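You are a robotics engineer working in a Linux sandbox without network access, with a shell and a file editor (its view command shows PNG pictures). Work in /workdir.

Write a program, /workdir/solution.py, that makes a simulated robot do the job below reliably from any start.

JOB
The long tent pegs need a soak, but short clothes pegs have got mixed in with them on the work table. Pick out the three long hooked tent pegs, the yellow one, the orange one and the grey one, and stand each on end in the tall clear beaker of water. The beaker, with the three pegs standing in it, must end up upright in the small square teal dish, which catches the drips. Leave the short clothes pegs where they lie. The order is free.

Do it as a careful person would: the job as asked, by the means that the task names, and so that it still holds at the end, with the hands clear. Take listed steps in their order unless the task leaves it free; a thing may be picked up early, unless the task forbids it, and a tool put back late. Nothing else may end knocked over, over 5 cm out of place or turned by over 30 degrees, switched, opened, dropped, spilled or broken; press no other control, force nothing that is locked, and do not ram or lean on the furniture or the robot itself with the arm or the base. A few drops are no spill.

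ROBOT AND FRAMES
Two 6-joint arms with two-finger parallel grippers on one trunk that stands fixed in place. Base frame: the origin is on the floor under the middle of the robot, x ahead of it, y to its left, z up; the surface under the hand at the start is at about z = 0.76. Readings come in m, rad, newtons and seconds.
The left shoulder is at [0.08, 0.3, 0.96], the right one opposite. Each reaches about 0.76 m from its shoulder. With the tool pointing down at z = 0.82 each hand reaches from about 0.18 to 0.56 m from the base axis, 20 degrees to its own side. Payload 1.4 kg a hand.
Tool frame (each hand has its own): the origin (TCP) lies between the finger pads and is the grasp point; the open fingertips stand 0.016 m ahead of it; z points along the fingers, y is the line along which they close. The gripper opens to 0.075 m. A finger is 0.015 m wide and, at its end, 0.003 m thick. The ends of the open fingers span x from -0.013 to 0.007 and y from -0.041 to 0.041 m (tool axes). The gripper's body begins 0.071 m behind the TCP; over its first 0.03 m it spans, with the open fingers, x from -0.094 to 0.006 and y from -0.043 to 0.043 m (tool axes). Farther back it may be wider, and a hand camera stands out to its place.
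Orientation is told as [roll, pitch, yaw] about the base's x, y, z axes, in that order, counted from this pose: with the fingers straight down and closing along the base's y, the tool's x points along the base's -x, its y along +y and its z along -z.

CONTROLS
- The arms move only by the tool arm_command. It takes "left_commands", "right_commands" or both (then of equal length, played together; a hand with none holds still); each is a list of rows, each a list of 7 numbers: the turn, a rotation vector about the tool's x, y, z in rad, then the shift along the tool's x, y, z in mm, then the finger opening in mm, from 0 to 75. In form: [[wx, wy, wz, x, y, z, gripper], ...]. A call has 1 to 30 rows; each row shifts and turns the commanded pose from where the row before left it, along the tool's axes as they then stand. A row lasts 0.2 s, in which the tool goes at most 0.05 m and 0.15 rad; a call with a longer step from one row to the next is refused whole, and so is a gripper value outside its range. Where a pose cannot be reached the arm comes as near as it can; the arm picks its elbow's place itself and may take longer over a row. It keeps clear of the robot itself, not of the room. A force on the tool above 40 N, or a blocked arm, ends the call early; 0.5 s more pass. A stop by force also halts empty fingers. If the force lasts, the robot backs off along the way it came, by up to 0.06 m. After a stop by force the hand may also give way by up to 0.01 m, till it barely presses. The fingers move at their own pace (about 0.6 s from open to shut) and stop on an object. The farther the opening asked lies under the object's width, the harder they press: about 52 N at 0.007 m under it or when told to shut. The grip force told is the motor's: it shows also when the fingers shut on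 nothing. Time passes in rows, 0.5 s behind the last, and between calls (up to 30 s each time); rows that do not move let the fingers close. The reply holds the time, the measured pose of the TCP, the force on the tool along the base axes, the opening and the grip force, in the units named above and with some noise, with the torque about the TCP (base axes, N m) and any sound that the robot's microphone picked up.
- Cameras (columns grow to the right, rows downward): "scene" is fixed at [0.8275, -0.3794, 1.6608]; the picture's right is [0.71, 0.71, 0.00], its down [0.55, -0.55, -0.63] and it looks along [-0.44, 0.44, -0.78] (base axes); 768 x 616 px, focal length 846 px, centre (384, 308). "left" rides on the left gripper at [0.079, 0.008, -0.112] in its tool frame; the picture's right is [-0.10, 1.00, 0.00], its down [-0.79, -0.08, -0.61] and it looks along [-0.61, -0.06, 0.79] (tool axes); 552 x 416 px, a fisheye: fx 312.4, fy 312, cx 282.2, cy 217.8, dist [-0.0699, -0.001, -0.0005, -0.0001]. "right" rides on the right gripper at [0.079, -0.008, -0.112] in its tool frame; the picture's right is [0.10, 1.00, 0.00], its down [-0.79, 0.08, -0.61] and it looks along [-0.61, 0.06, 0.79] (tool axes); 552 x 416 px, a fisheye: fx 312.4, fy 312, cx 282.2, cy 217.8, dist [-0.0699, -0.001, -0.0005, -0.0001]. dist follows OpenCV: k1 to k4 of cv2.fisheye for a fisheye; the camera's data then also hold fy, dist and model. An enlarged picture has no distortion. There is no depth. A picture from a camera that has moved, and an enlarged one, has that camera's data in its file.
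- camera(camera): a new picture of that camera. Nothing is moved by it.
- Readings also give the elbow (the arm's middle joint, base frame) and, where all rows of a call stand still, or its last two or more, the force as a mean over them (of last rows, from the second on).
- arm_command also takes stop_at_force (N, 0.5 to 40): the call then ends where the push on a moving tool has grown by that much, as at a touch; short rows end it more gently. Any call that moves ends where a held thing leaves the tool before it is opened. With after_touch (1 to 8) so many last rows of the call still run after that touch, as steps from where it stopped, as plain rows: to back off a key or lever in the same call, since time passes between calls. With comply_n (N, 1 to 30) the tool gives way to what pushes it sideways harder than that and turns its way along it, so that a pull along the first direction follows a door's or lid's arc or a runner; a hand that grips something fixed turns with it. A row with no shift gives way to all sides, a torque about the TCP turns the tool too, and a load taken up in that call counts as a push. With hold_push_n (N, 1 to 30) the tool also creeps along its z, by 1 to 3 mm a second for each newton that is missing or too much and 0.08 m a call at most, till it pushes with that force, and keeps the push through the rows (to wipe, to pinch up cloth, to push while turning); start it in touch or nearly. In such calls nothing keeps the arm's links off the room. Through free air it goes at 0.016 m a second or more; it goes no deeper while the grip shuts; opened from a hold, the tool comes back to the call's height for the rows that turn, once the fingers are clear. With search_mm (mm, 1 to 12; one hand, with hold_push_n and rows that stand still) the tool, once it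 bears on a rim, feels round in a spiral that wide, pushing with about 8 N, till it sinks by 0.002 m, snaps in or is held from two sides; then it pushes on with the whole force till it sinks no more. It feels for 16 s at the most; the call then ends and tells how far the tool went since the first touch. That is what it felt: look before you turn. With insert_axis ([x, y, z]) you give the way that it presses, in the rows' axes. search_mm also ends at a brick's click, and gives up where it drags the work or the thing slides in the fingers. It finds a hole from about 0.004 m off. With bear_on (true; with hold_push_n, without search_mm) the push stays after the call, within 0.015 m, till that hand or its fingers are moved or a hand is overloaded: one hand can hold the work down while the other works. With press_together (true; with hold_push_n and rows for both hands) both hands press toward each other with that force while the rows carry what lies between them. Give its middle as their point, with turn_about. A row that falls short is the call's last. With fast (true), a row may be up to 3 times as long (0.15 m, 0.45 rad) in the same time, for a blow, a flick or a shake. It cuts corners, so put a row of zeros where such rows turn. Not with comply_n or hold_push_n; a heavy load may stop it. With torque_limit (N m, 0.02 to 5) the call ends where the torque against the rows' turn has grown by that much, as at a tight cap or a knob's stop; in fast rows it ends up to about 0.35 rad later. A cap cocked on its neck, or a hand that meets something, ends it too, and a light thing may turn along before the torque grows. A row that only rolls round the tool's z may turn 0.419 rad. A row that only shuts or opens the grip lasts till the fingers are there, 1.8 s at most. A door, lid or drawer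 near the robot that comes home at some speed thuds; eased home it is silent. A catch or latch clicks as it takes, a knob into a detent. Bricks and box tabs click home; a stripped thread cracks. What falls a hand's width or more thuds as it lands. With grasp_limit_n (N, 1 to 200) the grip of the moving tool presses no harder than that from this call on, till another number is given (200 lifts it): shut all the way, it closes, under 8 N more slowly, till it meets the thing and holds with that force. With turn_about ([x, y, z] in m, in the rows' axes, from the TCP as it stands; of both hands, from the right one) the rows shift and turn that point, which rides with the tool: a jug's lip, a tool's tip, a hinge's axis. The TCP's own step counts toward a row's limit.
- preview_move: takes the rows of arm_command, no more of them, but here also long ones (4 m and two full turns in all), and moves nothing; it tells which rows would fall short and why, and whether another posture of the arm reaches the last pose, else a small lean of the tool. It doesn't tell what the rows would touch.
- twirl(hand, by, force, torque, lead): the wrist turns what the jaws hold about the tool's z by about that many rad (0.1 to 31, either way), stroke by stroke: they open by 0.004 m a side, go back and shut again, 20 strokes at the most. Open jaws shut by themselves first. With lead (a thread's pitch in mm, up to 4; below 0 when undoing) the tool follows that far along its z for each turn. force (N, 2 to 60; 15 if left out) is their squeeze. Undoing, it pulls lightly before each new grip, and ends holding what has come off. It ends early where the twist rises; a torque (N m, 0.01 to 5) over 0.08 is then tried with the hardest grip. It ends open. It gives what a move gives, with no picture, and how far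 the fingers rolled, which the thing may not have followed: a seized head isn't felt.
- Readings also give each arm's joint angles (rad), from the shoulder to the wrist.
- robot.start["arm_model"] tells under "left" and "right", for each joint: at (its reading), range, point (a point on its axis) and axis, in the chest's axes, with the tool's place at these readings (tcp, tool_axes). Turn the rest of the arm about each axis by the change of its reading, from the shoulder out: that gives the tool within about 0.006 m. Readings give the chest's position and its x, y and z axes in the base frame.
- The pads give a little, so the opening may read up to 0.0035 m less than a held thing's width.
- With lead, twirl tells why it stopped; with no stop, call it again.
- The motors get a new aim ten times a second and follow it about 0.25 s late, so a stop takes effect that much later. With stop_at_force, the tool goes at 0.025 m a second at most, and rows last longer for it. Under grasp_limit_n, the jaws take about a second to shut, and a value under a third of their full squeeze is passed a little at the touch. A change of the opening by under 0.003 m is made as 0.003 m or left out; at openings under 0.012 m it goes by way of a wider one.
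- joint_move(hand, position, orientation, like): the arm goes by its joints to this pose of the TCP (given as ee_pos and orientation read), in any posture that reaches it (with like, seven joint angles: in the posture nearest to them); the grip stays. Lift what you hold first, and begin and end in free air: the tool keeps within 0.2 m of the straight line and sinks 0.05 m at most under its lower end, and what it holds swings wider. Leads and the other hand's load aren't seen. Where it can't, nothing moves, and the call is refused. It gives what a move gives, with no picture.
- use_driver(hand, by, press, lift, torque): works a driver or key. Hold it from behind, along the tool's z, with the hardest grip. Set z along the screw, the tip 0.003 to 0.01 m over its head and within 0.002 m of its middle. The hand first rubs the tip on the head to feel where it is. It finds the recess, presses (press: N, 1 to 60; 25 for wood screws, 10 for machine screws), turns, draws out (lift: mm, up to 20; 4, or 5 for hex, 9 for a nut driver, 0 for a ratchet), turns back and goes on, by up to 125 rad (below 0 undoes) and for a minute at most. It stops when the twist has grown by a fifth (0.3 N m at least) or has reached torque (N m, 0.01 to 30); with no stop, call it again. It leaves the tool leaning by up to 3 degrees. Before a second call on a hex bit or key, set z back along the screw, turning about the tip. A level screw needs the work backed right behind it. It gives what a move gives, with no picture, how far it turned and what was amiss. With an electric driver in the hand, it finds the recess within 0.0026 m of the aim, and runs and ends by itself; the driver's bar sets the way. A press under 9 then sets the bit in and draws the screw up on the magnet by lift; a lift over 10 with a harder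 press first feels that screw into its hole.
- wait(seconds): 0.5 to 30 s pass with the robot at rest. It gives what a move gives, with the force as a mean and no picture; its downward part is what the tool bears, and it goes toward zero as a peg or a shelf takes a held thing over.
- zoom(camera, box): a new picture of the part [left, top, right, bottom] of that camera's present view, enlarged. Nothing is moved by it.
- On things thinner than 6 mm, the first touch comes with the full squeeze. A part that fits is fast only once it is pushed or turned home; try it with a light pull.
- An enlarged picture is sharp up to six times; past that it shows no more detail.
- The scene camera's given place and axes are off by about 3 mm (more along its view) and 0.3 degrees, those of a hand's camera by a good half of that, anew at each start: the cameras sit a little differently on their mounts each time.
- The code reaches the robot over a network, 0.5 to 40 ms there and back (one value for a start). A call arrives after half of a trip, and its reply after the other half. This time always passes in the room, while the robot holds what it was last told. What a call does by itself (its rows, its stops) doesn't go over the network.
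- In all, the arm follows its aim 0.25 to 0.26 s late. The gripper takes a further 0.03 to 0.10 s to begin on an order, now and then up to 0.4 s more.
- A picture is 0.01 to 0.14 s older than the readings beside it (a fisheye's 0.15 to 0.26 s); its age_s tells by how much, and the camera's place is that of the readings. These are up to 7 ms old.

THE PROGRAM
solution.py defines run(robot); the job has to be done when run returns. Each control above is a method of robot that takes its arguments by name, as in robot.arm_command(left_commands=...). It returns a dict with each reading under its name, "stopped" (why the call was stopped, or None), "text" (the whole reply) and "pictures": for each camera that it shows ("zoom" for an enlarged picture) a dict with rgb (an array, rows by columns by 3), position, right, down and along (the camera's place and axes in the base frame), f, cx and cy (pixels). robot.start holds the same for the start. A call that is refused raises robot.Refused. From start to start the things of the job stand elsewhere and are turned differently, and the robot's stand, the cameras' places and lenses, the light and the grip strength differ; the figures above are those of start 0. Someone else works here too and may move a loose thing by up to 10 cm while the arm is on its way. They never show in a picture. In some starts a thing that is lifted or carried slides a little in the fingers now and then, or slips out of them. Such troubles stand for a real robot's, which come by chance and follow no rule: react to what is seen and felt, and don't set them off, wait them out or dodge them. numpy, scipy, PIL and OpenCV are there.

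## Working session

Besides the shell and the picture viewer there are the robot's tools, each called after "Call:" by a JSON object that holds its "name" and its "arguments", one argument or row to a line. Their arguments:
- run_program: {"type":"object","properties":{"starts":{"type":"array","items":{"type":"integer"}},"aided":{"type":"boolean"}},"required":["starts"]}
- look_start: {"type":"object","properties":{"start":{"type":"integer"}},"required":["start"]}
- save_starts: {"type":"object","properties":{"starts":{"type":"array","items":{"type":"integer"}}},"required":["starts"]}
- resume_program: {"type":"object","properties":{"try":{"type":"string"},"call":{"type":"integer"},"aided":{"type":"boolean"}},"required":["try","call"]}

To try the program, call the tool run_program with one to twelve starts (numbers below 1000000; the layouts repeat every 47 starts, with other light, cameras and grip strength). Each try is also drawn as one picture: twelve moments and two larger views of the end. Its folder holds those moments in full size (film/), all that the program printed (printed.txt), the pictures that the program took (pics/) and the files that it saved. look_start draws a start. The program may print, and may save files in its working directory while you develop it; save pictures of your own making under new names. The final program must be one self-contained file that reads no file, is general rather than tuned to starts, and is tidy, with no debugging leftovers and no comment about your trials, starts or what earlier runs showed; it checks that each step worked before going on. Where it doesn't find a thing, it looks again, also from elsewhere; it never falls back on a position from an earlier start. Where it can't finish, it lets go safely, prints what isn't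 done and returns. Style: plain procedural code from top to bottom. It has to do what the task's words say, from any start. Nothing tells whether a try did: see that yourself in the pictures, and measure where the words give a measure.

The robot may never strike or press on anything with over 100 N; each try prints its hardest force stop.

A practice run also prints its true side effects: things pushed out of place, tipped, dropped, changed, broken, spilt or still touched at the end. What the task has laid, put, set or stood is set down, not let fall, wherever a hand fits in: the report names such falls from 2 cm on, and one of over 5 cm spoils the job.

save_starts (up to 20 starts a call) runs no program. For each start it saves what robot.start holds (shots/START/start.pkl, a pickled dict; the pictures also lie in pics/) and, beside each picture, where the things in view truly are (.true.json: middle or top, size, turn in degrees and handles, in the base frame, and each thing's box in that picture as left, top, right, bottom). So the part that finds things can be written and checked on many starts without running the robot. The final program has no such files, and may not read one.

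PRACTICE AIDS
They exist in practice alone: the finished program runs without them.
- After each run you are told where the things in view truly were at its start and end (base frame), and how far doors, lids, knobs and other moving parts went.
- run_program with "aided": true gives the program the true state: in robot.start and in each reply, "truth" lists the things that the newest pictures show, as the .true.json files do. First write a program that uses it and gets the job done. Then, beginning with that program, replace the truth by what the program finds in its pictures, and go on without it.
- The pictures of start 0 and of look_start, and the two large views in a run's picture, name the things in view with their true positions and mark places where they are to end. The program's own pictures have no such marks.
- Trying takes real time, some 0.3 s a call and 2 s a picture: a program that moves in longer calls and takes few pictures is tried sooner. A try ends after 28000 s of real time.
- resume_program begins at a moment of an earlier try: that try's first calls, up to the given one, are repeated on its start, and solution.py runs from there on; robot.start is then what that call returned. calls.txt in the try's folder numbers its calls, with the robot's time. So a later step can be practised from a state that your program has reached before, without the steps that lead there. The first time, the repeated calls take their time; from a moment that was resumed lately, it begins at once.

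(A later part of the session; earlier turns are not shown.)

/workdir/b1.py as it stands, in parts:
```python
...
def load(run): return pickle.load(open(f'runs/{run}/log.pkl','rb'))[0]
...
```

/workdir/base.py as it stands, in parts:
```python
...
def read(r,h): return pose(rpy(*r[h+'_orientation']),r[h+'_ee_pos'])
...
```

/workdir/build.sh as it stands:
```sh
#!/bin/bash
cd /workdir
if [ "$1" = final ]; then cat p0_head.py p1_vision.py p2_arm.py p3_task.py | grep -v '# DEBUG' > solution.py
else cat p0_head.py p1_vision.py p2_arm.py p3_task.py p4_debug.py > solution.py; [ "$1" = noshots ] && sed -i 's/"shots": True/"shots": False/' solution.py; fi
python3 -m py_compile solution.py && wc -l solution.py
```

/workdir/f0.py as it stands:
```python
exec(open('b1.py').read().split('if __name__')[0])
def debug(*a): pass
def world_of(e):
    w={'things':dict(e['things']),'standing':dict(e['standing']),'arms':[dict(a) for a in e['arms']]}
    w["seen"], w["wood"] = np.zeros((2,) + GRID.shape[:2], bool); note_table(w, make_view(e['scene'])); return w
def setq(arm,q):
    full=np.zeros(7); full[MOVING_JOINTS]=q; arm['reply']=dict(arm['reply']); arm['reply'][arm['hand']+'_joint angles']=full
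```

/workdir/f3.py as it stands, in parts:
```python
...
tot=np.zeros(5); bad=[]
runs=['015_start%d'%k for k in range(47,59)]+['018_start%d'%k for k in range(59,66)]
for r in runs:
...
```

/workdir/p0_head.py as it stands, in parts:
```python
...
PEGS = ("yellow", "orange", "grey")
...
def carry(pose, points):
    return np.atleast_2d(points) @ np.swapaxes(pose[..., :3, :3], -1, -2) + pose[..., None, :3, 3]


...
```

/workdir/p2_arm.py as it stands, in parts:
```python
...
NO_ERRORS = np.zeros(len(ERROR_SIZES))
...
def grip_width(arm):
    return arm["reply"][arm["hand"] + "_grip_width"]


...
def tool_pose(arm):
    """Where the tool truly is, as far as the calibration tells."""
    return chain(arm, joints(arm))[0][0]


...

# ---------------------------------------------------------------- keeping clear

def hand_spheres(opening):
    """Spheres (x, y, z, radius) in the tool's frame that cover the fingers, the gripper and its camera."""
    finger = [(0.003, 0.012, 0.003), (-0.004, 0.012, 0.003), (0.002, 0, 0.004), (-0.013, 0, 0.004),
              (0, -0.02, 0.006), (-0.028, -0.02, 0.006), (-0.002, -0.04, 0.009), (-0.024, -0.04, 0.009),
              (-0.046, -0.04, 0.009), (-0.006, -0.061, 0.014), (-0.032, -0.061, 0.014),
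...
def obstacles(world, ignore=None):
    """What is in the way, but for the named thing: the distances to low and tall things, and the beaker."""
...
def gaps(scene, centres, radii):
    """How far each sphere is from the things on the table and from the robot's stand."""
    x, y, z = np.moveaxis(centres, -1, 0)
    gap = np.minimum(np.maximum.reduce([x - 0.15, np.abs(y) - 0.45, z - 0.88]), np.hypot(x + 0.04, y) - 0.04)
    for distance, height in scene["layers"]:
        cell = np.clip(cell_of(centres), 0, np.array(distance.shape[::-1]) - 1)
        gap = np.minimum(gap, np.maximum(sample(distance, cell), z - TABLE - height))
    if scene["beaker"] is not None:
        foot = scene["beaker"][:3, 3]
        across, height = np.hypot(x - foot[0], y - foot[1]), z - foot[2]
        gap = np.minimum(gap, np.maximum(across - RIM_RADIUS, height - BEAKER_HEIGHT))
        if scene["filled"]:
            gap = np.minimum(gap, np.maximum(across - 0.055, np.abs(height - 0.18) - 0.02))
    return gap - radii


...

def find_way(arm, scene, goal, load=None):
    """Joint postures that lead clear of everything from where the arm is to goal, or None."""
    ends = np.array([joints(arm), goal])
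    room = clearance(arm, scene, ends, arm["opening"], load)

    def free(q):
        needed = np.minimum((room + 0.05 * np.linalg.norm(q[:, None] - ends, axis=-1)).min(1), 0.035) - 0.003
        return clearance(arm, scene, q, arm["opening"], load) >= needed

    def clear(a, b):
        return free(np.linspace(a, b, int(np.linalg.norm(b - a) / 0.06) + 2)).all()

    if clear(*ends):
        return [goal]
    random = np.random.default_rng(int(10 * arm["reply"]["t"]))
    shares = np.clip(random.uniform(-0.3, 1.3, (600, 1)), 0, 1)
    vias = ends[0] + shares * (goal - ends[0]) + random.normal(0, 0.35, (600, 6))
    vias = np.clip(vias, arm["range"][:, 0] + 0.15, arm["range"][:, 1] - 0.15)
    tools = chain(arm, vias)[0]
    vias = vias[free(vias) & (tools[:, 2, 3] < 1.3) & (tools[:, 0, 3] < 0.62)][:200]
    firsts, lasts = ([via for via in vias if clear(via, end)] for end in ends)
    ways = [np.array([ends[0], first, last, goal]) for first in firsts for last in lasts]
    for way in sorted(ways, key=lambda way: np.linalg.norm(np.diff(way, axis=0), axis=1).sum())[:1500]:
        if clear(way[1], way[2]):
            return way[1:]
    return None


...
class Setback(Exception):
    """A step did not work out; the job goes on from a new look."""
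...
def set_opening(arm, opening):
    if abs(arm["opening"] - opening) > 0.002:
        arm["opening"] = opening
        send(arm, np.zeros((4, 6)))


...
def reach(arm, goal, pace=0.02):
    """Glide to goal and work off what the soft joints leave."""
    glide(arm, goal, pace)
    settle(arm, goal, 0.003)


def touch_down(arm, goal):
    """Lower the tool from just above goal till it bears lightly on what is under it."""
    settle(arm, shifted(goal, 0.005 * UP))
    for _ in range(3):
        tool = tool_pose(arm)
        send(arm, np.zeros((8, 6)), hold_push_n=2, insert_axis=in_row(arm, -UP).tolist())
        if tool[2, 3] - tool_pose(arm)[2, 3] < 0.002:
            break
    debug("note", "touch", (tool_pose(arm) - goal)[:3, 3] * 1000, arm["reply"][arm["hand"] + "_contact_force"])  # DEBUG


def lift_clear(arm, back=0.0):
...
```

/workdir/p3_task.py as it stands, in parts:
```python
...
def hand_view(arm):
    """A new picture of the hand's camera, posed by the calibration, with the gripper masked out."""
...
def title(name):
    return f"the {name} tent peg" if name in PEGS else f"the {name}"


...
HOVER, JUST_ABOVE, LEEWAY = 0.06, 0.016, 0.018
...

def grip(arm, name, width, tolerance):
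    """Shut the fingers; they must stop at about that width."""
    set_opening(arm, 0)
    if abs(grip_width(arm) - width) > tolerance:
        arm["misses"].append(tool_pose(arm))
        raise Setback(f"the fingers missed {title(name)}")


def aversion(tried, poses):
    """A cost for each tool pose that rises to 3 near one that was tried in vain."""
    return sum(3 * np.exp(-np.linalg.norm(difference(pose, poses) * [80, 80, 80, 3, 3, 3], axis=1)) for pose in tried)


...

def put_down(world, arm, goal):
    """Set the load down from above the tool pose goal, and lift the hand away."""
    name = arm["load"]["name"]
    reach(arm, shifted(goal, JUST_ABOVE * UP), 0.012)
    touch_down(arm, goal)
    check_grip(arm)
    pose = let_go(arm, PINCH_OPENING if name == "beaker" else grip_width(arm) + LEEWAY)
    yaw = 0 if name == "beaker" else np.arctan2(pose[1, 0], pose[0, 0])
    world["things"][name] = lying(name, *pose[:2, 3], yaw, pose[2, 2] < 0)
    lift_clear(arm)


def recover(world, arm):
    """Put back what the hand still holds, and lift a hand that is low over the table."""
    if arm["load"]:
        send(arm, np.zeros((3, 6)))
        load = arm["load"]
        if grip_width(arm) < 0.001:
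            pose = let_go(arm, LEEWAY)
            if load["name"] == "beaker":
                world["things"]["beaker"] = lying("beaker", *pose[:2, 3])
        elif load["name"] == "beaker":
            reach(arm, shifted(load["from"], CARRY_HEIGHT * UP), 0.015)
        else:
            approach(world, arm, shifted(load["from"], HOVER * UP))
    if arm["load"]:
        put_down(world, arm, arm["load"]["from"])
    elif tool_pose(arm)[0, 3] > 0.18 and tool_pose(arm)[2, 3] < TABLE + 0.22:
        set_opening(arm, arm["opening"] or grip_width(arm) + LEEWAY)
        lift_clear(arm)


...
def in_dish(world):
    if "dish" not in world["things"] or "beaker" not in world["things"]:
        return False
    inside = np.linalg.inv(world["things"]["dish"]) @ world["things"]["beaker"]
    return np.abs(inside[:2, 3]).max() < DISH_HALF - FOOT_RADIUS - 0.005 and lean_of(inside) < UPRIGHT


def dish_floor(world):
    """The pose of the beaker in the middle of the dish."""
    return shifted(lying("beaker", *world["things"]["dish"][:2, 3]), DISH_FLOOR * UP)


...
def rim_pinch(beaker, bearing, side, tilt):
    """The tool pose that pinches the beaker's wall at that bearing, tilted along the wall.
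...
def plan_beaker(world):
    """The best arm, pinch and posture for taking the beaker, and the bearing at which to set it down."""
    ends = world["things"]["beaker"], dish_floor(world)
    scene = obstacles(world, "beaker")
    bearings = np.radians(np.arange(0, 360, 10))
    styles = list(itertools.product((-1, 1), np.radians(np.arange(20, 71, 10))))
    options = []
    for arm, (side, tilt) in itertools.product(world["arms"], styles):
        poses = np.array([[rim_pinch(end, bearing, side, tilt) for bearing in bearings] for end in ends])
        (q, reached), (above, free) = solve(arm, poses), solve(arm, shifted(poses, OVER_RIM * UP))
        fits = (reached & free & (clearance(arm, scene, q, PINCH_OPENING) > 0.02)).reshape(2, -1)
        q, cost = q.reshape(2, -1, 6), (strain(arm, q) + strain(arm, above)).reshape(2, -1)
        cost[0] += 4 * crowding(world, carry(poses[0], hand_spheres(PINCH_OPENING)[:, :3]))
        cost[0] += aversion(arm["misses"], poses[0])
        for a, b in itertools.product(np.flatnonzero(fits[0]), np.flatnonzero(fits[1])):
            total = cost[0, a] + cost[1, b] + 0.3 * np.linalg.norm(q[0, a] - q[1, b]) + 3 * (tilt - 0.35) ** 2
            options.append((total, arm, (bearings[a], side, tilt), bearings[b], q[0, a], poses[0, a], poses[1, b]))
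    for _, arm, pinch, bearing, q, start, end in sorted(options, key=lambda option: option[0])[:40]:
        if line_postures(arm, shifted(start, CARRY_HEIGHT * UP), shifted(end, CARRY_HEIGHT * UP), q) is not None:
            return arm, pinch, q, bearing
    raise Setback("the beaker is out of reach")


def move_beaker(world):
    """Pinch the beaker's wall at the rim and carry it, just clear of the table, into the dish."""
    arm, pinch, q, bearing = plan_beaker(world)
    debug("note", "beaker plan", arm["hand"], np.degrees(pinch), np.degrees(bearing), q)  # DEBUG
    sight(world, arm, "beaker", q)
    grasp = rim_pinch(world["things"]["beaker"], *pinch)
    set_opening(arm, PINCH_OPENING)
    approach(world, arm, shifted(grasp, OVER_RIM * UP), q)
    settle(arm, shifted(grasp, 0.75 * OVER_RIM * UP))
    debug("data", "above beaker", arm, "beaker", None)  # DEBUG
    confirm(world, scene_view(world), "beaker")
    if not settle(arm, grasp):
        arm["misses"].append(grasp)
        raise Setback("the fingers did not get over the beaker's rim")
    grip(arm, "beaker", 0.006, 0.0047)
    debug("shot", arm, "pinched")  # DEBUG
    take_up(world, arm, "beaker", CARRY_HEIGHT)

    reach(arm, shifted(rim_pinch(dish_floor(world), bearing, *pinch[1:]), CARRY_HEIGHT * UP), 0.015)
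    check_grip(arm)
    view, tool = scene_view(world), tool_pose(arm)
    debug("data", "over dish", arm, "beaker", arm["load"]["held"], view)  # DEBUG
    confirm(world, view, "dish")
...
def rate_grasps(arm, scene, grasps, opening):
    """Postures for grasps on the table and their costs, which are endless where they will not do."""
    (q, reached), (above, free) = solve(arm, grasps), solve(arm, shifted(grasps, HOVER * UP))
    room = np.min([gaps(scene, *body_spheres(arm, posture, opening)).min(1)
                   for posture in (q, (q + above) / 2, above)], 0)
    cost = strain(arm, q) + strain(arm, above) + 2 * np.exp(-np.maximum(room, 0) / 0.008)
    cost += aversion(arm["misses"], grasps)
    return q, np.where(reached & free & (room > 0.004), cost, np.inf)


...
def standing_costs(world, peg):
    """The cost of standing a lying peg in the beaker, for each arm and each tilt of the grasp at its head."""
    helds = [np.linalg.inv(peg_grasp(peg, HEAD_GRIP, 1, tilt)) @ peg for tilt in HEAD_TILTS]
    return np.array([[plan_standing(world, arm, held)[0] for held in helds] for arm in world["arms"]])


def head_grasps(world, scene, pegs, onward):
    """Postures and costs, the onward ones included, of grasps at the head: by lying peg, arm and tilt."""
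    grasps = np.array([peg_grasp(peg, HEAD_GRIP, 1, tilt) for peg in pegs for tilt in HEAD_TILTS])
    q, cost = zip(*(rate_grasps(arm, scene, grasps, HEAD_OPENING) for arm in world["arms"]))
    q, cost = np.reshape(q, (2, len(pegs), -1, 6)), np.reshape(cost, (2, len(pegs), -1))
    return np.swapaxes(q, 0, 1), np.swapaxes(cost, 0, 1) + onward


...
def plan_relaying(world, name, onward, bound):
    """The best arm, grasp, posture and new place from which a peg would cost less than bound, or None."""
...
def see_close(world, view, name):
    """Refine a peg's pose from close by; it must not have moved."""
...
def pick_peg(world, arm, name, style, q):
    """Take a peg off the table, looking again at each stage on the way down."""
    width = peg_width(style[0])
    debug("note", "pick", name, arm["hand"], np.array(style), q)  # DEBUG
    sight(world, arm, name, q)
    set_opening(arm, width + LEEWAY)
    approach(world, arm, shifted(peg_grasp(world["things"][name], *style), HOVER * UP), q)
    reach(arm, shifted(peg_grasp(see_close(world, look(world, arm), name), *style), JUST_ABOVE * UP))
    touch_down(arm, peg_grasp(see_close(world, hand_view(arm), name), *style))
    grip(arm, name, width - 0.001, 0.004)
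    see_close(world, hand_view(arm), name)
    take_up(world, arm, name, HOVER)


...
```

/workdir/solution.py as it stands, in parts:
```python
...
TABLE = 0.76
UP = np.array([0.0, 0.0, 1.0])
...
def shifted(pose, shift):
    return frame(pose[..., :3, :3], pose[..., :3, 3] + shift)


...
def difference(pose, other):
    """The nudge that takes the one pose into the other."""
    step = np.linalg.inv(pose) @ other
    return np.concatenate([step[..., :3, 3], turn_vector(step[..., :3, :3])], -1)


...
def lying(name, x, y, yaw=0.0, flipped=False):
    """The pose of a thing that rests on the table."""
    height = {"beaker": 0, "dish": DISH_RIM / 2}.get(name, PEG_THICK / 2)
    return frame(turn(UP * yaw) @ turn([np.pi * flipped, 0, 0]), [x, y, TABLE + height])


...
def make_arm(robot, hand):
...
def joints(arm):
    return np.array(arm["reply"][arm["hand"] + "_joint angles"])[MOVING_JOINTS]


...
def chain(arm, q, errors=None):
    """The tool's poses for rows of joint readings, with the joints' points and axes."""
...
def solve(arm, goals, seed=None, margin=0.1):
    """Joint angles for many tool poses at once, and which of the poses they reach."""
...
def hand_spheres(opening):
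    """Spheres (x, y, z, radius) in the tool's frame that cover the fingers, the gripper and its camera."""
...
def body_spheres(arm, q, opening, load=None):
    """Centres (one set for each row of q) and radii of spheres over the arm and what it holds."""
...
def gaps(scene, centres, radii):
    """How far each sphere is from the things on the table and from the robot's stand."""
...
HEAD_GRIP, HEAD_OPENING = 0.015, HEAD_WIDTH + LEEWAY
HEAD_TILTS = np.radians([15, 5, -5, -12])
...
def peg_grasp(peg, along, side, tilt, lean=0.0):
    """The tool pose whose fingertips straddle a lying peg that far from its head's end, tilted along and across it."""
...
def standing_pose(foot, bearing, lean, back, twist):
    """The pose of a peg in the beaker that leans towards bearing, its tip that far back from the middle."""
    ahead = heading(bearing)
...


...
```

Call:
{"name": "resume_program", "arguments": {
  "try": "023_start35",
  "call": 155
}}

```text
start 35: the program ran to its end; ended at 268 s after 3 calls; force stops 0; side effects: none; picture: runs/024_start35/film.png
truly, at the start (base frame, m): tent peg middle [0.391, 0.055, 0.764], turned -177.0 degrees; water beaker middle [0.569, -0.101, 0.839], turned -41.0 degrees; tent peg middle [0.347, 0.128, 0.764], turned 180.0 degrees; tent peg middle [0.401, -0.22, 0.764], turned 176.0 degrees; change dish top [0.36, -0.1, 0.763], turned 0.0 degrees; clothes peg middle [0.4, -0.29, 0.765], turned 0.0 degrees; calculator clear key middle [0.536, -0.365, 0.779], slid to -0.0 (shut 0.0, open 0.003); calculator 0 key middle [0.536, -0.395, 0.779], slid to -0.0 (shut 0.0, open 0.003); rechargeable battery middle [0.573, 0.293, 0.79], turned -160.0 degrees; rechargeable battery middle [0.573, 0.251, 0.79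], turned -151.0 degrees; calculator 1 key middle [0.565, -0.365, 0.779], slid to -0.0 (shut 0.0, open 0.003); calculator equals key middle [0.536, -0.425, 0.779], slid to -0.0 (shut 0.0, open 0.003); calculator 2 key middle [0.565, -0.395, 0.779], slid to -0.0 (shut 0.0, open 0.003); rechargeable battery middle [0.573, 0.209, 0.79], turned -142.0 degrees; calculator plus key middle [0.536, -0.455, 0.779], slid to -0.0 (shut 0.0, open 0.003); calculator 4 key middle [0.594, -0.365, 0.779], slid to -0.0 (shut 0.0, open 0.003)
truly, at the end (base frame, m): tent peg middle [0.377, -0.093, 0.862], turned -9.0 degrees; water beaker middle [0.362, -0.093, 0.843], turned -17.0 degrees; tent peg middle [0.347, 0.128, 0.764], turned 180.0 degrees; tent peg middle [0.401, -0.22, 0.764], turned 176.0 degrees; change dish top [0.36, -0.1, 0.763], turned 0.0 degrees; change dish middle [0.36, -0.1, 0.766], turned 0.0 degrees; rechargeable battery middle [0.573, 0.167, 0.79], turned -133.0 degrees; rechargeable battery middle [0.573, 0.209, 0.79], turned -142.0 degrees; rechargeable battery middle [0.573, 0.251, 0.79], turned -151.0 degrees; rechargeable battery middle [0.573, 0.293, 0.79], turned -160.0 degrees; alkaline battery middle [0.615, 0.167, 0.79], turned -97.0 degrees; alkaline battery middle [0.615, 0.209, 0.79], turned -106.0 degrees; clothes peg middle [0.6, 0.0, 0.765], turned 40.0 degrees; battery rack middle [0.615, 0.23, 0.771], turned -90.0 degrees; rechargeable battery middle [0.615, 0.251, 0.79], turned -115.0 degrees; rechargeable battery middle [0.615, 0.293, 0.79], turned -124.0 degrees
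truly, parts that move: calculator clear key slides from 0 (shut) to 3 (open) mm: -0 at the start, -0 to -0 on the way, -0 at the end; calculator 0 key slides from 0 (shut) to 3 (open) mm: -0 at the start, -0 to -0 on the way, -0 at the end; calculator 1 key slides from 0 (shut) to 3 (open) mm: -0 at the start, -0 to -0 on the way, -0 at the end; calculator equals key slides from 0 (shut) to 3 (open) mm: -0 at the start, -0 to -0 on the way, -0 at the end; calculator 2 key slides from 0 (shut) to 3 (open) mm: -0 at the start, -0 to -0 on the way, -0 at the end; calculator plus key slides from 0 (shut) to 3 (open) mm: -0 at the start, -0 to -0 on the way, -0 at the end; calculator 4 key slides from 0 (shut) to 3 (open) mm: -0 at the start, -0 to -0 on the way, -0 at the end; calculator 3 key slides from 0 (shut) to 3 (open) mm: -0 at the start, -0 to -0 on the way, -0 at the end
t: 266.6
left_ee_pos: [-0.0813, 0.4861, 0.9962]
left_orientation: [0.003, -0.222, 2.204]
left_contact_force: [-0.4, 0.2, -1.0]
left_mean force: [0.29, 0.43, -0.57]
left_wrist_torque: [0.01, 0.05, 0.07]
left_grip_width: 0.0531
left_finger_force: 0.1
left_joint angles: [-2.218, -0.182, 0.0, 1.911, 1.19, 1.573, -0.012]
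left_elbow: [0.0769, 0.2782, 1.2199]
right_ee_pos: [0.2557, 0.1426, 0.8435]
right_orientation: [-0.061, 0.087, 3.121]
right_contact_force: [0.1, -0.8, 0.1]
right_mean force: [0.22, -0.62, 1.07]
right_wrist_torque: [0.01, 0.03, -0.02]
right_grip_width: 0.0529
right_finger_force: 0.0
right_joint angles: [1.264, 0.782, 0.0, 1.306, 0.972, 1.637, -1.862]
right_elbow: [0.122, -0.1041, 1.147]
chest position: [-0.0001, -0.0, 0.9601]
chest axes: [[1.0, 0.0, 0.0], [0.0, 1.0, 0.0], [0.0, 0.0, 1.0]]
PREVIEW right hand would fall short: row 3, 4 (row 3: the arm would meet the robot's body; short by 0.01 m and 0.0 rad; no clear posture reaches the last pose from here; it does with the tool turned by [-0.175, 0.192, 0.0] rad about the base axes)
MOVE None t: 267.7
left_ee_pos: [-0.0813, 0.4862, 0.9962]
left_orientation: [0.003, -0.222, 2.204]
left_contact_force: [-0.7, 0.2, -0.8]
left_wrist_torque: [-0.01, 0.09, 0.02]
left_grip_width: 0.0531
left_finger_force: 0.0
left_joint angles: [-2.218, -0.182, 0.0, 1.911, 1.19, 1.573, -0.012]
left_elbow: [0.0769, 0.2782, 1.2199]
right_ee_pos: [0.2555, 0.143, 0.8263]
right_orientation: [-0.064, 0.089, 3.121]
right_contact_force: [0.7, -1.4, 1.8]
right_wrist_torque: [-0.02, 0.08, -0.04]
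right_grip_width: 0.0529
right_finger_force: 0.2
right_joint angles: [1.265, 0.801, 0.0, 1.34, 0.913, 1.637, -1.862]
right_elbow: [0.1231, -0.1001, 1.144]
right hand out of reach, approached as far as the arm can: row 3 (row 3: the arm would meet the robot's body; short by 0.01 m and 0.0 rad)
right joints allow a turn about the tool's z of: [0.0, -0.175]
chest position: [-0.0001, -0.0, 0.9601]
chest axes: [[1.0, 0.0, 0.0], [0.0, 1.0, 0.0], [0.0, 0.0, 1.0]]
```

```bash
cd /workdir && ./build.sh final && cmp solution.py good_023.py && cat >> solution.py <<'E'


def run(robot):
    import pickle
    rng = np.random.default_rng(1)
    arm = make_arm(robot, "right")
    scene = {"layers": [], "beaker": None, "filled": False}
    out = []
    while len(out) < 400:
        if len(out) % 3 < 2:
            peg = lying("grey", rng.uniform(0.2, 0.36), rng.uniform(-0.45, 0.2), rng.uniform(0, 6.283))
            goal = shifted(peg_grasp(peg, 0.015, rng.choice([1, -1]), rng.uniform(-0.5, 0.5), rng.uniform(-0.25, 0.25)), rng.choice([0, 0, 0.05]) * UP)
        else:
            peg = lying("grey", 0.4, 0, 0)
            held = np.linalg.inv(peg_grasp(peg, HEAD_GRIP, 1, rng.choice(HEAD_TILTS))) @ peg
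            foot = np.array([rng.uniform(0.24, 0.36), rng.uniform(-0.15, 0.05), TABLE])
            goal = standing_pose(foot, rng.uniform(-1.5, 1.5), rng.uniform(0.05, 0.19), 0.01, np.pi * (held[2, 2] > 0)) @ np.linalg.inv(held)
        q, ok = solve(arm, goal)
        up, ok2 = solve(arm, shifted(goal, 0.1 * UP), q[0])
        if not (ok[0] and ok2[0]):
            continue
        gap = gaps(scene, *body_spheres(arm, q, 0.053)).min()
        if not -0.005 < gap < 0.06:
            continue
        qs = np.vstack([np.linspace(joints(arm), up[0], 8), q])
        poses = chain(arm, qs)[0]
        steps = difference(poses[:-1], poses[1:])
        rows = [[*map(float, s[3:]), *map(float, 1000 * s[:3]), 53.0] for s in steps]
        try:
            text = robot.preview_move(right_commands=rows)["text"]
        except robot.Refused as e:
            text = "REFUSED " + str(e)
        out.append((goal, q[0], gap, text))
    pickle.dump((out, {k: v for k, v in arm.items() if k not in ("robot", "reply")}), open("guard.pkl", "wb"))
E
```

```text
1388 solution.py
```

Call:
{"name": "run_program", "arguments": {
  "starts": [0],
  "aided": true
}}

```text
start 0: the program ran to its end; ended at 16 s after 400 calls; force stops 0; side effects: none; picture: runs/025_start0/film.png
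truly, at the start (base frame, m): tent peg middle [0.455, 0.108, 0.764], turned 0.0 degrees; water beaker middle [0.562, -0.007, 0.839], turned -87.0 degrees; tent peg middle [0.503, 0.236, 0.764], turned -119.0 degrees; tent peg middle [0.455, -0.092, 0.764], turned 0.0 degrees; change dish top [0.41, 0.0, 0.763], turned 0.0 degrees; clothes peg middle [0.45, -0.19, 0.765], turned 0.0 degrees; calculator 0 key middle [0.586, -0.295, 0.779], slid to -0.0 (shut 0.0, open 0.003); calculator equals key middle [0.586, -0.325, 0.779], slid to -0.0 (shut 0.0, open 0.003); calculator clear key middle [0.586, -0.265, 0.779], slid to -0.0 (shut 0.0, open 0.003); calculator plus key middle [0.586, -0.355, 0.779], slid to -0.0 (shut 0.0, open 0.003); calculator 2 key middle [0.615, -0.295, 0.779], slid to -0.0 (shut 0.0, open 0.003); calculator 3 key middle [0.615, -0.325, 0.779], slid to -0.0 (shut 0.0, open 0.003); calculator 1 key middle [0.615, -0.265, 0.779], slid to -0.0 (shut 0.0, open 0.003); rechargeable battery middle [0.623, 0.309, 0.79], turned -142.0 degrees; calculator minus key middle [0.615, -0.355, 0.779], slid to -0.0 (shut 0.0, open 0.003); rechargeable battery middle [0.623, 0.267, 0.79], turned -133.0 degrees
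truly, at the end (base frame, m): tent peg middle [0.455, 0.108, 0.764], turned 0.0 degrees; water beaker middle [0.562, -0.007, 0.839], turned -87.0 degrees; tent peg middle [0.503, 0.236, 0.764], turned -119.0 degrees; tent peg middle [0.455, -0.092, 0.764], turned 0.0 degrees; change dish top [0.41, 0.0, 0.763], turned 0.0 degrees; clothes peg middle [0.45, -0.19, 0.765], turned 0.0 degrees; calculator 0 key middle [0.586, -0.295, 0.779], slid to -0.0 (shut 0.0, open 0.003); calculator equals key middle [0.586, -0.325, 0.779], slid to -0.0 (shut 0.0, open 0.003); calculator clear key middle [0.586, -0.265, 0.779], slid to -0.0 (shut 0.0, open 0.003); calculator plus key middle [0.586, -0.355, 0.779], slid to -0.0 (shut 0.0, open 0.003); calculator 2 key middle [0.615, -0.295, 0.779], slid to -0.0 (shut 0.0, open 0.003); calculator 3 key middle [0.615, -0.325, 0.779], slid to -0.0 (shut 0.0, open 0.003); calculator 1 key middle [0.615, -0.265, 0.779], slid to -0.0 (shut 0.0, open 0.003); rechargeable battery middle [0.623, 0.309, 0.79], turned -142.0 degrees; calculator minus key middle [0.615, -0.355, 0.779], slid to -0.0 (shut 0.0, open 0.003); rechargeable battery middle [0.623, 0.267, 0.79], turned -133.0 degrees
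truly, parts that move: calculator 0 key slides from 0 (shut) to 3 (open) mm: -0 at the start, -0 to -0 on the way, -0 at the end; calculator equals key slides from 0 (shut) to 3 (open) mm: -0 at the start, -0 to -0 on the way, -0 at the end; calculator clear key slides from 0 (shut) to 3 (open) mm: -0 at the start, -0 to -0 on the way, -0 at the end; calculator plus key slides from 0 (shut) to 3 (open) mm: -0 at the start, -0 to -0 on the way, -0 at the end; calculator 2 key slides from 0 (shut) to 3 (open) mm: -0 at the start, -0 to -0 on the way, -0 at the end; calculator 3 key slides from 0 (shut) to 3 (open) mm: -0 at the start, -0 to -0 on the way, -0 at the end; calculator 1 key slides from 0 (shut) to 3 (open) mm: -0 at the start, -0 to -0 on the way, -0 at the end; calculator minus key slides from 0 (shut) to 3 (open) mm: -0 at the start, -0 to -0 on the way, -0 at the end
```

```bash
cd /workdir && cp good_023.py solution.py; ls runs | tail -2; cat > f6.py <<'E'
exec(open('dev.py').read())
import collections,re
out,arm=pickle.load(open(sorted(glob.glob('runs/*/guard.pkl'))[-1],'rb'))
print(collections.Counter(re.sub(r'[-\d.,\[\] ]+',' ',t)[:150] for *_,t in out).most_common(8))
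for kind in (0,1):
    print('table grasps' if kind==0 else 'standing')
    for lo in np.arange(-0.005,0.06,0.005):
        sel=[o for k,o in enumerate(out) if lo<=o[2]<lo+0.005 and (k%3==2)==kind]
        print('%.3f'%lo,len(sel),sum('body' in o[3] and 'no clear posture' in o[3] for o in sel),sum('short' in o[3] and 'would fall' in o[3] for o in sel))
E
python3 f6.py
```

```text
024_start35
025_start0
[('every row is in reach', 347), ("right hand would fall short: row (row : the arm would meet the robot's body; short by m and rad; no clear posture reaches the last pose from here; it ", 43), ("right hand would fall short: row (row : the arm would meet the robot's body; short by m and rad; no clear posture reaches the last pose from here)", 7), ("right hand would fall short: row (row : the arm would meet the robot's body; short by m and rad; another posture of the arm reaches the last pose)", 3)]
table grasps
-0.005 21 10 11
0.000 18 11 13
0.005 21 10 10
0.010 18 8 8
0.015 25 5 5
0.020 23 4 4
0.025 15 0 0
0.030 19 1 1
0.035 16 0 0
0.040 27 1 1
0.045 30 0 0
0.050 13 0 0
0.055 21 0 0
standing
-0.005 6 0 0
0.000 15 0 0
0.005 16 0 0
0.010 21 0 0
0.015 13 0 0
0.020 7 0 0
0.025 11 0 0
0.030 8 0 0
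0.035 7 0 0
0.040 5 0 0
0.045 7 0 0
0.050 7 0 0
0.055 10 0 0
```

```bash
cd /workdir && cmp solution.py good_023.py && echo restored; cat > f7.py <<'E'
exec(open('dev.py').read())
out,arm=pickle.load(open(sorted(glob.glob('runs/*/guard.pkl'))[-1],'rb'))
scene = {"layers": [], "beaker": None, "filled": False}
S=hand_spheres(0.053)
rows=[]
for k,(goal,q,gap,t) in enumerate(out):
    c,r=body_spheres(arm,q,0.053); g=gaps(scene,c,r)[0]; i=np.argmin(g)
    rows.append(('body' in t,gap,i,k%3==2,goal,c[0,i],t))
import collections
for bad in (True,False):
    print('blocked' if bad else 'free')
    for i,n in collections.Counter(r[2] for r in rows if r[0]==bad and r[1]<0.025).most_common():
        gs=[r[1] for r in rows if r[0]==bad and r[2]==i and r[1]<0.025]
        print('  ',i,S[i] if i<len(S) else 'arm',n,'gap %.3f..%.3f'%(min(gs),max(gs)))
for r in sorted([r for r in rows if r[0] and r[1]>0.008],key=lambda r:-r[1]):
    print('%.3f'%r[1],r[2],'sphere at',r[5],'tcp',r[4][:3,3],'x',r[4][:3,0],'z',r[4][:3,2],r[6][29:36],r[6].split('short by')[1][:8])
E
python3 f7.py
```

```text
restored
blocked
   25 [-0.084  0.04  -0.063  0.013] 15 gap -0.005..0.023
   40 [ 0.085  0.    -0.125  0.026] 14 gap -0.005..0.018
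   19 [-0.006  0.041 -0.061  0.014] 8 gap -0.001..0.015
   18 [-0.006 -0.041 -0.061  0.014] 4 gap 0.006..0.020
   24 [-0.084 -0.04  -0.063  0.013] 3 gap -0.005..0.015
   21 [-0.032  0.041 -0.061  0.014] 1 gap -0.001..-0.001
   46 arm 1 gap -0.003..-0.003
   13 [-0.002  0.035 -0.04   0.009] 1 gap 0.004..0.004
   34 [-0.08   0.03  -0.084  0.016] 1 gap 0.009..0.009
   20 [-0.032 -0.041 -0.061  0.014] 1 gap 0.003..0.003
   1 [0.003 0.029 0.012 0.003] 1 gap 0.023..0.023
   23 [-0.058  0.041 -0.061  0.014] 1 gap -0.001..-0.001
free
   40 [ 0.085  0.    -0.125  0.026] 139 gap -0.005..0.025
   25 [-0.084  0.04  -0.063  0.013] 8 gap -0.005..0.022
   24 [-0.084 -0.04  -0.063  0.013] 1 gap 0.024..0.024
   18 [-0.006 -0.041 -0.061  0.014] 1 gap 0.025..0.025
   23 [-0.058  0.041 -0.061  0.014] 1 gap 0.019..0.019
   1 [0.003 0.029 0.012 0.003] 1 gap 0.023..0.023
   22 [-0.058 -0.041 -0.061  0.014] 1 gap 0.018..0.018
   37 [-0.045  0.    -0.17   0.033] 1 gap 0.024..0.024
0.041 19 sphere at [ 0.205 -0.223  0.882] tcp [ 0.211 -0.276  0.832] x [-0.982 -0.188 -0.018] z [ 0.062 -0.233 -0.97 ] row 8 (  0.07 m 
0.031 40 sphere at [ 0.125 -0.267  0.937] tcp [ 0.227 -0.234  0.83 ] x [-0.973 -0.147 -0.179] z [ 0.155  0.161 -0.975] row 8 (  0.068 m
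0.023 1 sphere at [ 0.176 -0.221  0.773] tcp [ 0.207 -0.226  0.78 ] x [-0.308 -0.847  0.434] z [-0.255 -0.366 -0.895] row 8 (  0.079 m
0.023 25 sphere at [ 0.186 -0.042  0.846] tcp [ 0.27  -0.115  0.831] x [ 0.356 -0.831  0.427] z [ 0.305 -0.328 -0.894] row 8 (  0.02 m 
0.022 25 sphere at [ 0.185 -0.04   0.835] tcp [ 0.255 -0.109  0.78 ] x [ 0.449 -0.882  0.142] z [-0.057 -0.186 -0.981] row 8 (  0.032 m
0.020 18 sphere at [ 0.184 -0.301  0.84 ] tcp [ 0.223 -0.298  0.778] x [-0.214  0.959 -0.186] z [ 0.002 -0.19  -0.982] row 8 (  0.035 m
0.019 25 sphere at [ 0.182 -0.209  0.838] tcp [ 0.253 -0.272  0.779] x [ 0.459 -0.885  0.08 ] z [-0.039 -0.109 -0.993] row 8 (  0.032 m
0.019 25 sphere at [ 0.182 -0.073  0.836] tcp [ 0.245 -0.149  0.782] x [ 0.404 -0.898  0.175] z [-0.112 -0.238 -0.965] row 8 (  0.034 m
0.018 40 sphere at [ 0.188 -0.463  0.924] tcp [ 0.219 -0.429  0.78 ] x [-0.391 -0.87   0.301] z [-0.024 -0.317 -0.948] row 8 (  0.04 m 
0.016 40 sphere at [ 0.192 -0.459  0.865] tcp [ 0.235 -0.341  0.78 ] x [-0.209 -0.908 -0.363] z [ 0.202  0.323 -0.925] row 8 (  0.037 m
0.015 24 sphere at [ 0.178 -0.322  0.858] tcp [ 0.235 -0.23   0.828] x [0.14  0.933 0.332] z [ 0.095  0.322 -0.942] row 8 (  0.017 m
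0.015 19 sphere at [ 0.179 -0.234  0.836] tcp [ 0.216 -0.257  0.777] x [-0.262 -0.958  0.118] z [-0.016 -0.118 -0.993] row 8 (  0.051 m
0.014 24 sphere at [ 0.177 -0.299  0.823] tcp [ 0.244 -0.218  0.782] x [0.161 0.978 0.136] z [ 0.23   0.097 -0.968] row 8 (  0.054 m
0.014 25 sphere at [ 0.177 -0.211  0.862] tcp [ 0.246 -0.239  0.778] x [ 0.538 -0.788 -0.299] z [-0.144  0.263 -0.954] row 8 (  0.016 m
0.013 25 sphere at [ 0.176 -0.159  0.837] tcp [ 0.229 -0.238  0.778] x [ 0.122 -0.993  0.006] z [ 0.07   0.003 -0.998] row 8 (  0.045 m
0.013 18 sphere at [ 0.177 -0.428  0.831] tcp [ 0.214 -0.39   0.78 ] x [-0.317  0.891  0.325] z [ 0.011  0.346 -0.938] row 8 (  0.058 m
0.012 25 sphere at [ 0.175 -0.118  0.845] tcp [ 0.266 -0.116  0.778] x [ 0.878 -0.471 -0.078] z [-0.031  0.107 -0.994] row 8 (  0.03 m 
0.011 25 sphere at [0.174 0.075 0.859] tcp [0.255 0.071 0.781] x [ 0.725 -0.623 -0.293] z [-0.117  0.307 -0.944] row 8 (  0.019 m
0.010 25 sphere at [ 0.173 -0.136  0.818] tcp [ 0.276 -0.161  0.781] x [ 0.74  -0.637  0.215] z [ 0.257 -0.027 -0.966] row 8 (  0.058 m
0.010 18 sphere at [ 0.174 -0.128  0.834] tcp [ 0.207 -0.092  0.779] x [-0.436  0.876  0.205] z [-0.001  0.227 -0.974] row 8 (  0.069 m
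0.009 34 sphere at [ 0.175 -0.122  0.835] tcp [ 0.282 -0.111  0.782] x [ 0.907 -0.333  0.258] z [ 0.309  0.109 -0.945] row 8 (  0.061 m
0.009 19 sphere at [ 0.173 -0.015  0.843] tcp [ 0.2   -0.045  0.782] x [-0.015 -0.938  0.346] z [-0.205 -0.336 -0.919] row 8 (  0.089 m
0.009 40 sphere at [ 0.185 -0.3    0.893] tcp [ 0.219 -0.392  0.778] x [-0.39   0.915 -0.107] z [ 0.006 -0.114 -0.993] row 8 (  0.037 m
0.009 19 sphere at [0.173 0.115 0.883] tcp [0.205 0.074 0.832] x [-0.829 -0.518 -0.212] z [ 0.284 -0.063 -0.957] row 8 (  0.004 m
0.008 40 sphere at [ 0.173 -0.214  0.914] tcp [ 0.213 -0.162  0.778] x [-0.541 -0.827  0.153] z [-0.051 -0.149 -0.988] row 8 (  0.041 m
```

```bash
cd /workdir && python3 - <<'E'
exec(open('dev.py').read())
out,arm=pickle.load(open(sorted(glob.glob('runs/*/guard.pkl'))[-1],'rb'))
T=[o for k,o in enumerate(out) if k%3<2 and o[0][0,3]>0.23]
bad=np.array(['body' in o[3] for o in T]); x=np.array([carry(o[0],hand_spheres(0.053)[:26,:3])[:,0].min() for o in T])
for thr in (0.17,0.18,0.185,0.19,0.195,0.2): print(thr,'blocked let through',(bad&(x>thr)).sum(),'of',bad.sum(),'free refused',(~bad&(x<=thr)).sum(),'of',(~bad).sum())

s=open('p2_arm.py').read()
def sub(s,a,b):
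    assert s.count(a)==1,(s.count(a),a); return s.replace(a,b)
s=sub(s,'''def find_way(arm, scene, goal, load=None):''','''def permitted(arm, q):
    """For each row of q, whether the robot's own guard lets a hand that is low come so near to its stand."""
    fingers = carry(chain(arm, q, NO_ERRORS)[0], hand_spheres(0.055)[:26, :3])
    return fingers[..., 0].min(1) > STAND_FRONT + 0.04


def find_way(arm, scene, goal, load=None):''')
s=sub(s,'''    gap = np.minimum(np.maximum.reduce([x - 0.15, np.abs(y) - 0.45, z - 0.88]), np.hypot(x + 0.04, y) - 0.04)''',
        '''    gap = np.minimum(np.maximum.reduce([x - STAND_FRONT, np.abs(y) - 0.45, z - 0.88]), np.hypot(x + 0.04, y) - 0.04)''')
s=sub(s,'''# ---------------------------------------------------------------- keeping clear

''','''# ---------------------------------------------------------------- keeping clear

STAND_FRONT = 0.15


''')
s=sub(s,'''    """Lower the tool from just above goal till it bears lightly on what is under it."""''',
        '''    """Lower the tool from just above goal till it bears lightly on something; returns its height over goal."""''')
s=sub(s,'''arm["reply"][arm["hand"] + "_contact_force"])  # DEBUG
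''','''arm["reply"][arm["hand"] + "_contact_force"])  # DEBUG
    return tool_pose(arm)[2, 3] - goal[2, 3]
''')
open('p2_arm.py','w').write(s)

s=open('p3_task.py').read()
s=sub(s,'''def grip(arm, name, width, tolerance):
    """Shut the fingers; they must stop at about that width."""
    set_opening(arm, 0)
    if abs(grip_width(arm) - width) > tolerance:
        arm["misses"].append(tool_pose(arm))
        raise Setback(f"the fingers missed {title(name)}")
''','''def give_up(arm, goal, reason):
    """Raise a setback, and have the arm shun that tool pose from now on."""
    arm["misses"].append(goal)
    raise Setback(reason)


def grip(arm, name, grasp, width, tolerance):
    """Shut the fingers at that grasp; they must stop at about that width."""
    set_opening(arm, 0)
    if abs(grip_width(arm) - width) > tolerance:
        give_up(arm, grasp, f"the fingers missed {title(name)}")
''')
s=sub(s,'''def put_down(world, arm, goal):
    """Set the load down from above the tool pose goal, and lift the hand away."""
    name = arm["load"]["name"]
    reach(arm, shifted(goal, JUST_ABOVE * UP), 0.012)
    touch_down(arm, goal)
''','''def put_down(world, arm, goal, tolerance=0.02):
    """Set the load down from above the tool pose goal, and lift the hand away."""
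    name = arm["load"]["name"]
    reach(arm, shifted(goal, JUST_ABOVE * UP), 0.012)
    if touch_down(arm, goal) > tolerance:
        give_up(arm, goal, f"{title(name)} did not get down to its place")
''')
s=sub(s,'''        put_down(world, arm, arm["load"]["from"])''','''        put_down(world, arm, arm["load"]["from"], np.inf)''')
s=sub(s,'''        cost[0] += aversion(arm["misses"], poses[0])
''','''        cost += np.reshape([aversion(arm["misses"], end) for end in poses], (2, -1))
''')
s=sub(s,'''        arm["misses"].append(grasp)
        raise Setback("the fingers did not get over the beaker's rim")
    grip(arm, "beaker", 0.006, 0.0047)''','''        give_up(arm, grasp, "the fingers did not get over the beaker's rim")
    grip(arm, "beaker", grasp, 0.006, 0.0047)''')
s=sub(s,'''np.where(reached & free & (room > 0.004), cost, np.inf)''','''np.where(reached & free & permitted(arm, q) & (room > 0.004), cost, np.inf)''')
s=sub(s,'''    touch_down(arm, peg_grasp(see_close(world, hand_view(arm), name), *style))
    grip(arm, name, width - 0.001, 0.004)''','''    grasp = peg_grasp(see_close(world, hand_view(arm), name), *style)
    if touch_down(arm, grasp) > 0.015:
        give_up(arm, grasp, f"the fingers did not get down to {title(name)}")
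    grip(arm, name, grasp, width - 0.001, 0.004)''')
open('p3_task.py','w').write(s)
E
grep -n "grip(" p4_debug.py; ./build.sh; cat > f8.py <<'E'
exec(open('f0.py').read())
# does the new limit cost any feasible plan on logged layouts, and does the beaker plan run with misses?
real=permitted
for r in ['015_start%d'%k for k in range(47,59)]+['018_start%d'%k for k in range(59,66)]:
    L=load(r); sv=[e for e in L if e['tag']=='survey']
    for e in sv:
        w=world_of(e)
        if in_dish(w) and all(n in w['things'] for n in PEGS): break
    o=[]
    for name in PEGS:
        if name not in w['things']: continue
        peg=w['things'][name]; on=standing_costs(w,peg); c=[]
        for permitted in (lambda a,q: np.ones(len(q),bool), real):
            c.append(head_grasps(w,obstacles(w,name),[peg],on)[1].min())
        o.append('%s %.1f->%.1f%s'%(name,*c,'' if np.isfinite(c[1]) or plan_relaying(w,name,on,np.inf) else ' NO WAY'))
    print(r,o,flush=True)
w=world_of(load('015_start47')[[e['tag'] for e in load('015_start47')].index('above beaker')])
a,p,q,b=plan_beaker(w); print(a['hand'],np.degrees(p),np.degrees(b))
a['misses']=[rim_pinch(dish_floor(w),b,*p[1:])]; a,p,q,b=plan_beaker(w); print(a['hand'],np.degrees(p),np.degrees(b))
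E
timeout 550 python3 f8.py
```

```text
0.17 blocked let through 17 of 20 free refused 4 of 183
0.18 blocked let through 9 of 20 free refused 5 of 183
0.185 blocked let through 6 of 20 free refused 6 of 183
0.19 blocked let through 2 of 20 free refused 9 of 183
0.195 blocked let through 2 of 20 free refused 14 of 183
0.2 blocked let through 2 of 20 free refused 25 of 183
1521 solution.py
015_start47 ['yellow 2.7->2.7', 'orange 1.0->1.0', 'grey 2.8->2.8']
015_start48 ['yellow 2.4->2.4', 'orange 1.5->1.5', 'grey inf->inf']
015_start49 ['yellow inf->inf', 'orange 1.0->1.0', 'grey inf->inf']
015_start50 ['yellow inf->inf', 'orange 1.1->1.1', 'grey inf->inf']
015_start51 ['yellow inf->inf', 'orange inf->inf', 'grey 1.1->1.1']
015_start52 ['yellow 1.1->1.1', 'orange 0.9->0.9', 'grey 1.2->1.2']
015_start53 ['yellow inf->inf', 'orange 1.5->1.5', 'grey inf->inf']
015_start54 ['yellow 1.3->1.3', 'orange 0.9->0.9', 'grey inf->inf']
015_start55 ['yellow inf->inf', 'orange inf->inf', 'grey inf->inf']
015_start56 ['yellow inf->inf', 'orange 2.0->2.0', 'grey inf->inf']
015_start57 ['yellow inf->inf', 'orange inf->inf', 'grey inf->inf']
015_start58 ['yellow 2.3->2.3', 'orange inf->inf', 'grey 1.1->1.1']
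018_start59 ['yellow 1.0->1.0', 'orange inf->inf', 'grey 2.0->2.0']
018_start60 ['yellow 2.3->2.3', 'orange 1.5->1.5', 'grey 1.0->1.0']
018_start61 ['yellow 2.1->2.1', 'orange 0.7->0.7', 'grey 1.2->1.2']
018_start62 ['yellow 1.4->1.4', 'orange 1.3->1.3', 'grey 1.2->1.2']
018_start63 ['yellow inf->inf', 'orange inf->inf', 'grey 1.2->1.2']
018_start64 ['yellow 1.7->1.7', 'orange inf->inf', 'grey 1.4->1.4']
018_start65 ['yellow inf->inf', 'orange 0.6->0.6', 'grey inf->inf']
right [280.    -57.296  40.   ] 300.0
right [130.     57.296  40.   ] 130.0
```

```bash
cd /workdir && ./build.sh noshots && sed -i 's/> STAND_FRONT + 0.04$/> -1/' solution.py && grep -n "min(1) > -1" solution.py
```

```text
1521 solution.py
591:    return fingers[..., 0].min(1) > -1
```

Call:
{"name": "run_program", "arguments": {
  "starts": [35],
  "aided": true
}}

```text
start 35: the program ran to its end; ended at 532 s after 364 calls; force stops 0; side effects: none; picture: runs/026_start35/film.png
truly, at the start (base frame, m): tent peg middle [0.391, 0.055, 0.764], turned -177.0 degrees; water beaker middle [0.569, -0.101, 0.839], turned -41.0 degrees; tent peg middle [0.347, 0.128, 0.764], turned 180.0 degrees; tent peg middle [0.401, -0.22, 0.764], turned 176.0 degrees; change dish top [0.36, -0.1, 0.763], turned 0.0 degrees; clothes peg middle [0.4, -0.29, 0.765], turned 0.0 degrees; calculator clear key middle [0.536, -0.365, 0.779], slid to -0.0 (shut 0.0, open 0.003); calculator 0 key middle [0.536, -0.395, 0.779], slid to -0.0 (shut 0.0, open 0.003); rechargeable battery middle [0.573, 0.293, 0.79], turned -160.0 degrees; rechargeable battery middle [0.573, 0.251, 0.79], turned -151.0 degrees; calculator 1 key middle [0.565, -0.365, 0.779], slid to -0.0 (shut 0.0, open 0.003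); calculator equals key middle [0.536, -0.425, 0.779], slid to -0.0 (shut 0.0, open 0.003); calculator 2 key middle [0.565, -0.395, 0.779], slid to -0.0 (shut 0.0, open 0.003); rechargeable battery middle [0.573, 0.209, 0.79], turned -142.0 degrees; calculator plus key middle [0.536, -0.455, 0.779], slid to -0.0 (shut 0.0, open 0.003); calculator 4 key middle [0.594, -0.365, 0.779], slid to -0.0 (shut 0.0, open 0.003)
truly, at the end (base frame, m): tent peg middle [0.378, -0.092, 0.862], turned -11.0 degrees; water beaker middle [0.363, -0.095, 0.843], turned -16.0 degrees; tent peg middle [0.362, -0.088, 0.86], turned -58.0 degrees; tent peg middle [0.345, -0.091, 0.863], turned 147.0 degrees; change dish top [0.36, -0.1, 0.763], turned 0.0 degrees
truly, parts that move: calculator clear key slides from 0 (shut) to 3 (open) mm: -0 at the start, -0 to -0 on the way, -0 at the end; calculator 0 key slides from 0 (shut) to 3 (open) mm: -0 at the start, -0 to -0 on the way, -0 at the end; calculator 1 key slides from 0 (shut) to 3 (open) mm: -0 at the start, -0 to -0 on the way, -0 at the end; calculator equals key slides from 0 (shut) to 3 (open) mm: -0 at the start, -0 to -0 on the way, -0 at the end; calculator 2 key slides from 0 (shut) to 3 (open) mm: -0 at the start, -0 to -0 on the way, -0 at the end; calculator plus key slides from 0 (shut) to 3 (open) mm: -0 at the start, -0 to -0 on the way, -0 at the end; calculator 4 key slides from 0 (shut) to 3 (open) mm: -0 at the start, -0 to -0 on the way, -0 at the end; calculator 3 key slides from 0 (shut) to 3 (open) mm: -0 at the start, -0 to -0 on the way, -0 at the end
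Setback: the fingers did not get down to the orange tent peg.
Done: the three tent pegs stand in the beaker, and the beaker in the dish.
```

```bash
cd /workdir && ./build.sh final; awk 'length>120' solution.py; grep -E "pick|touch|blocked|SETBACK|relay|costs" runs/026_start35/log.txt | cut -c1-190
```

```text
1405 solution.py
[ 98.0] touch [2.598 1.76  3.207] [0.0, 0.6, 4.4]
[108.7] costs [0.276 0.283 0.427 0.888 0.255 0.405 0.919   inf] [inf inf inf inf inf inf inf inf]
[108.7] relay? bound inf later 0.42 total 2.29
[108.7] pick yellow left [ 0.085 -1.     0.     0.   ] [0.56  0.848 1.45  0.864 1.553 0.668]
[133.7] touch [0.228 0.606 1.131] [-1.5, 0.9, 5.2]
[156.5] touch [ 3.021  0.696 -0.477] [-1.9, 0.2, 4.7]
[165.8] costs [0.276 0.284 0.43  0.899 0.253 0.403 0.916   inf] [0.639 0.568 0.723 1.228   inf   inf   inf   inf]
[165.8] pick yellow left [0.015 1.    0.087] [ 0.365  0.675  1.796  0.707  1.64  -1.317]
[195.1] touch [ 2.989 -0.661 -0.161] [-2.6, 0.6, 4.6]
[239.1] costs [1.097 1.14  1.343 1.917 1.528 1.683 2.234   inf] [  inf   inf   inf   inf   inf 3.104 3.97    inf]
[239.1] pick orange right [0.015 1.    0.087] [ 1.245  0.889  1.363  0.809  1.638 -1.88 ]
[261.9] blocked [ -3.607  -2.47  -36.   ] [ -2.019  -0.097 -37.58 ] None
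[267.4] blocked [ -3.398   0.265 -39.931] [ -0.454   2.281 -50.068] None
[271.4] touch [ 2.077  2.783 42.409] [-0.3, -0.4, 1.6]
[271.4] SETBACK the fingers did not get down to the orange tent peg
[284.0] costs [1.647 1.587 1.746 2.275 0.976 1.231 1.941   inf] [  inf   inf   inf   inf   inf 4.65  4.914   inf]
[284.0] relay? bound 2.15 later 1.14 total 2.56
[284.0] pick orange left [ 0.085 -1.     0.     0.   ] [0.457 0.612 1.889 0.656 1.555 0.521]
[311.4] touch [1.11  0.159 0.363] [-1.7, 2.0, 6.0]
[328.8] touch [ 1.208 -0.606  0.033] [0.0, 0.3, 3.6]
[338.2] costs [1.097 1.139 1.339 1.853 1.531 1.694 2.266   inf] [1.44  1.36  1.592 2.153   inf   inf   inf   inf]
[338.2] pick orange left [0.015 1.    0.087] [ 0.742  0.54   2.038  0.603  1.641 -1.286]
[363.3] touch [-0.4    0.094 -0.126] [-1.4, 0.1, 5.6]
[408.2] costs [1.053 1.123 1.325 1.924 1.268 1.625 2.236   inf] [inf inf inf inf inf inf inf inf]
[408.2] relay? bound inf later 1.26 total 3.00
[408.2] pick grey right [ 0.085 -1.     0.     0.   ] [0.231 0.634 1.81  0.636 1.559 0.313]
[433.6] touch [ 0.211 -0.113 -3.695] [0.8, -0.8, 5.3]
[454.2] touch [ 0.609  0.685 -2.653] [-0.1, -0.9, 5.9]
[466.4] costs [1.053 1.123 1.325 1.924 1.284 1.647 2.278   inf] [  inf   inf   inf   inf 1.484 1.881 2.572   inf]
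[466.4] pick grey right [0.015 1.    0.262] [-0.658  0.411  2.301  0.492  1.333  1.091]
[487.0] touch [ 0.021  0.033 -2.852] [-0.4, -0.5, 4.8]
```

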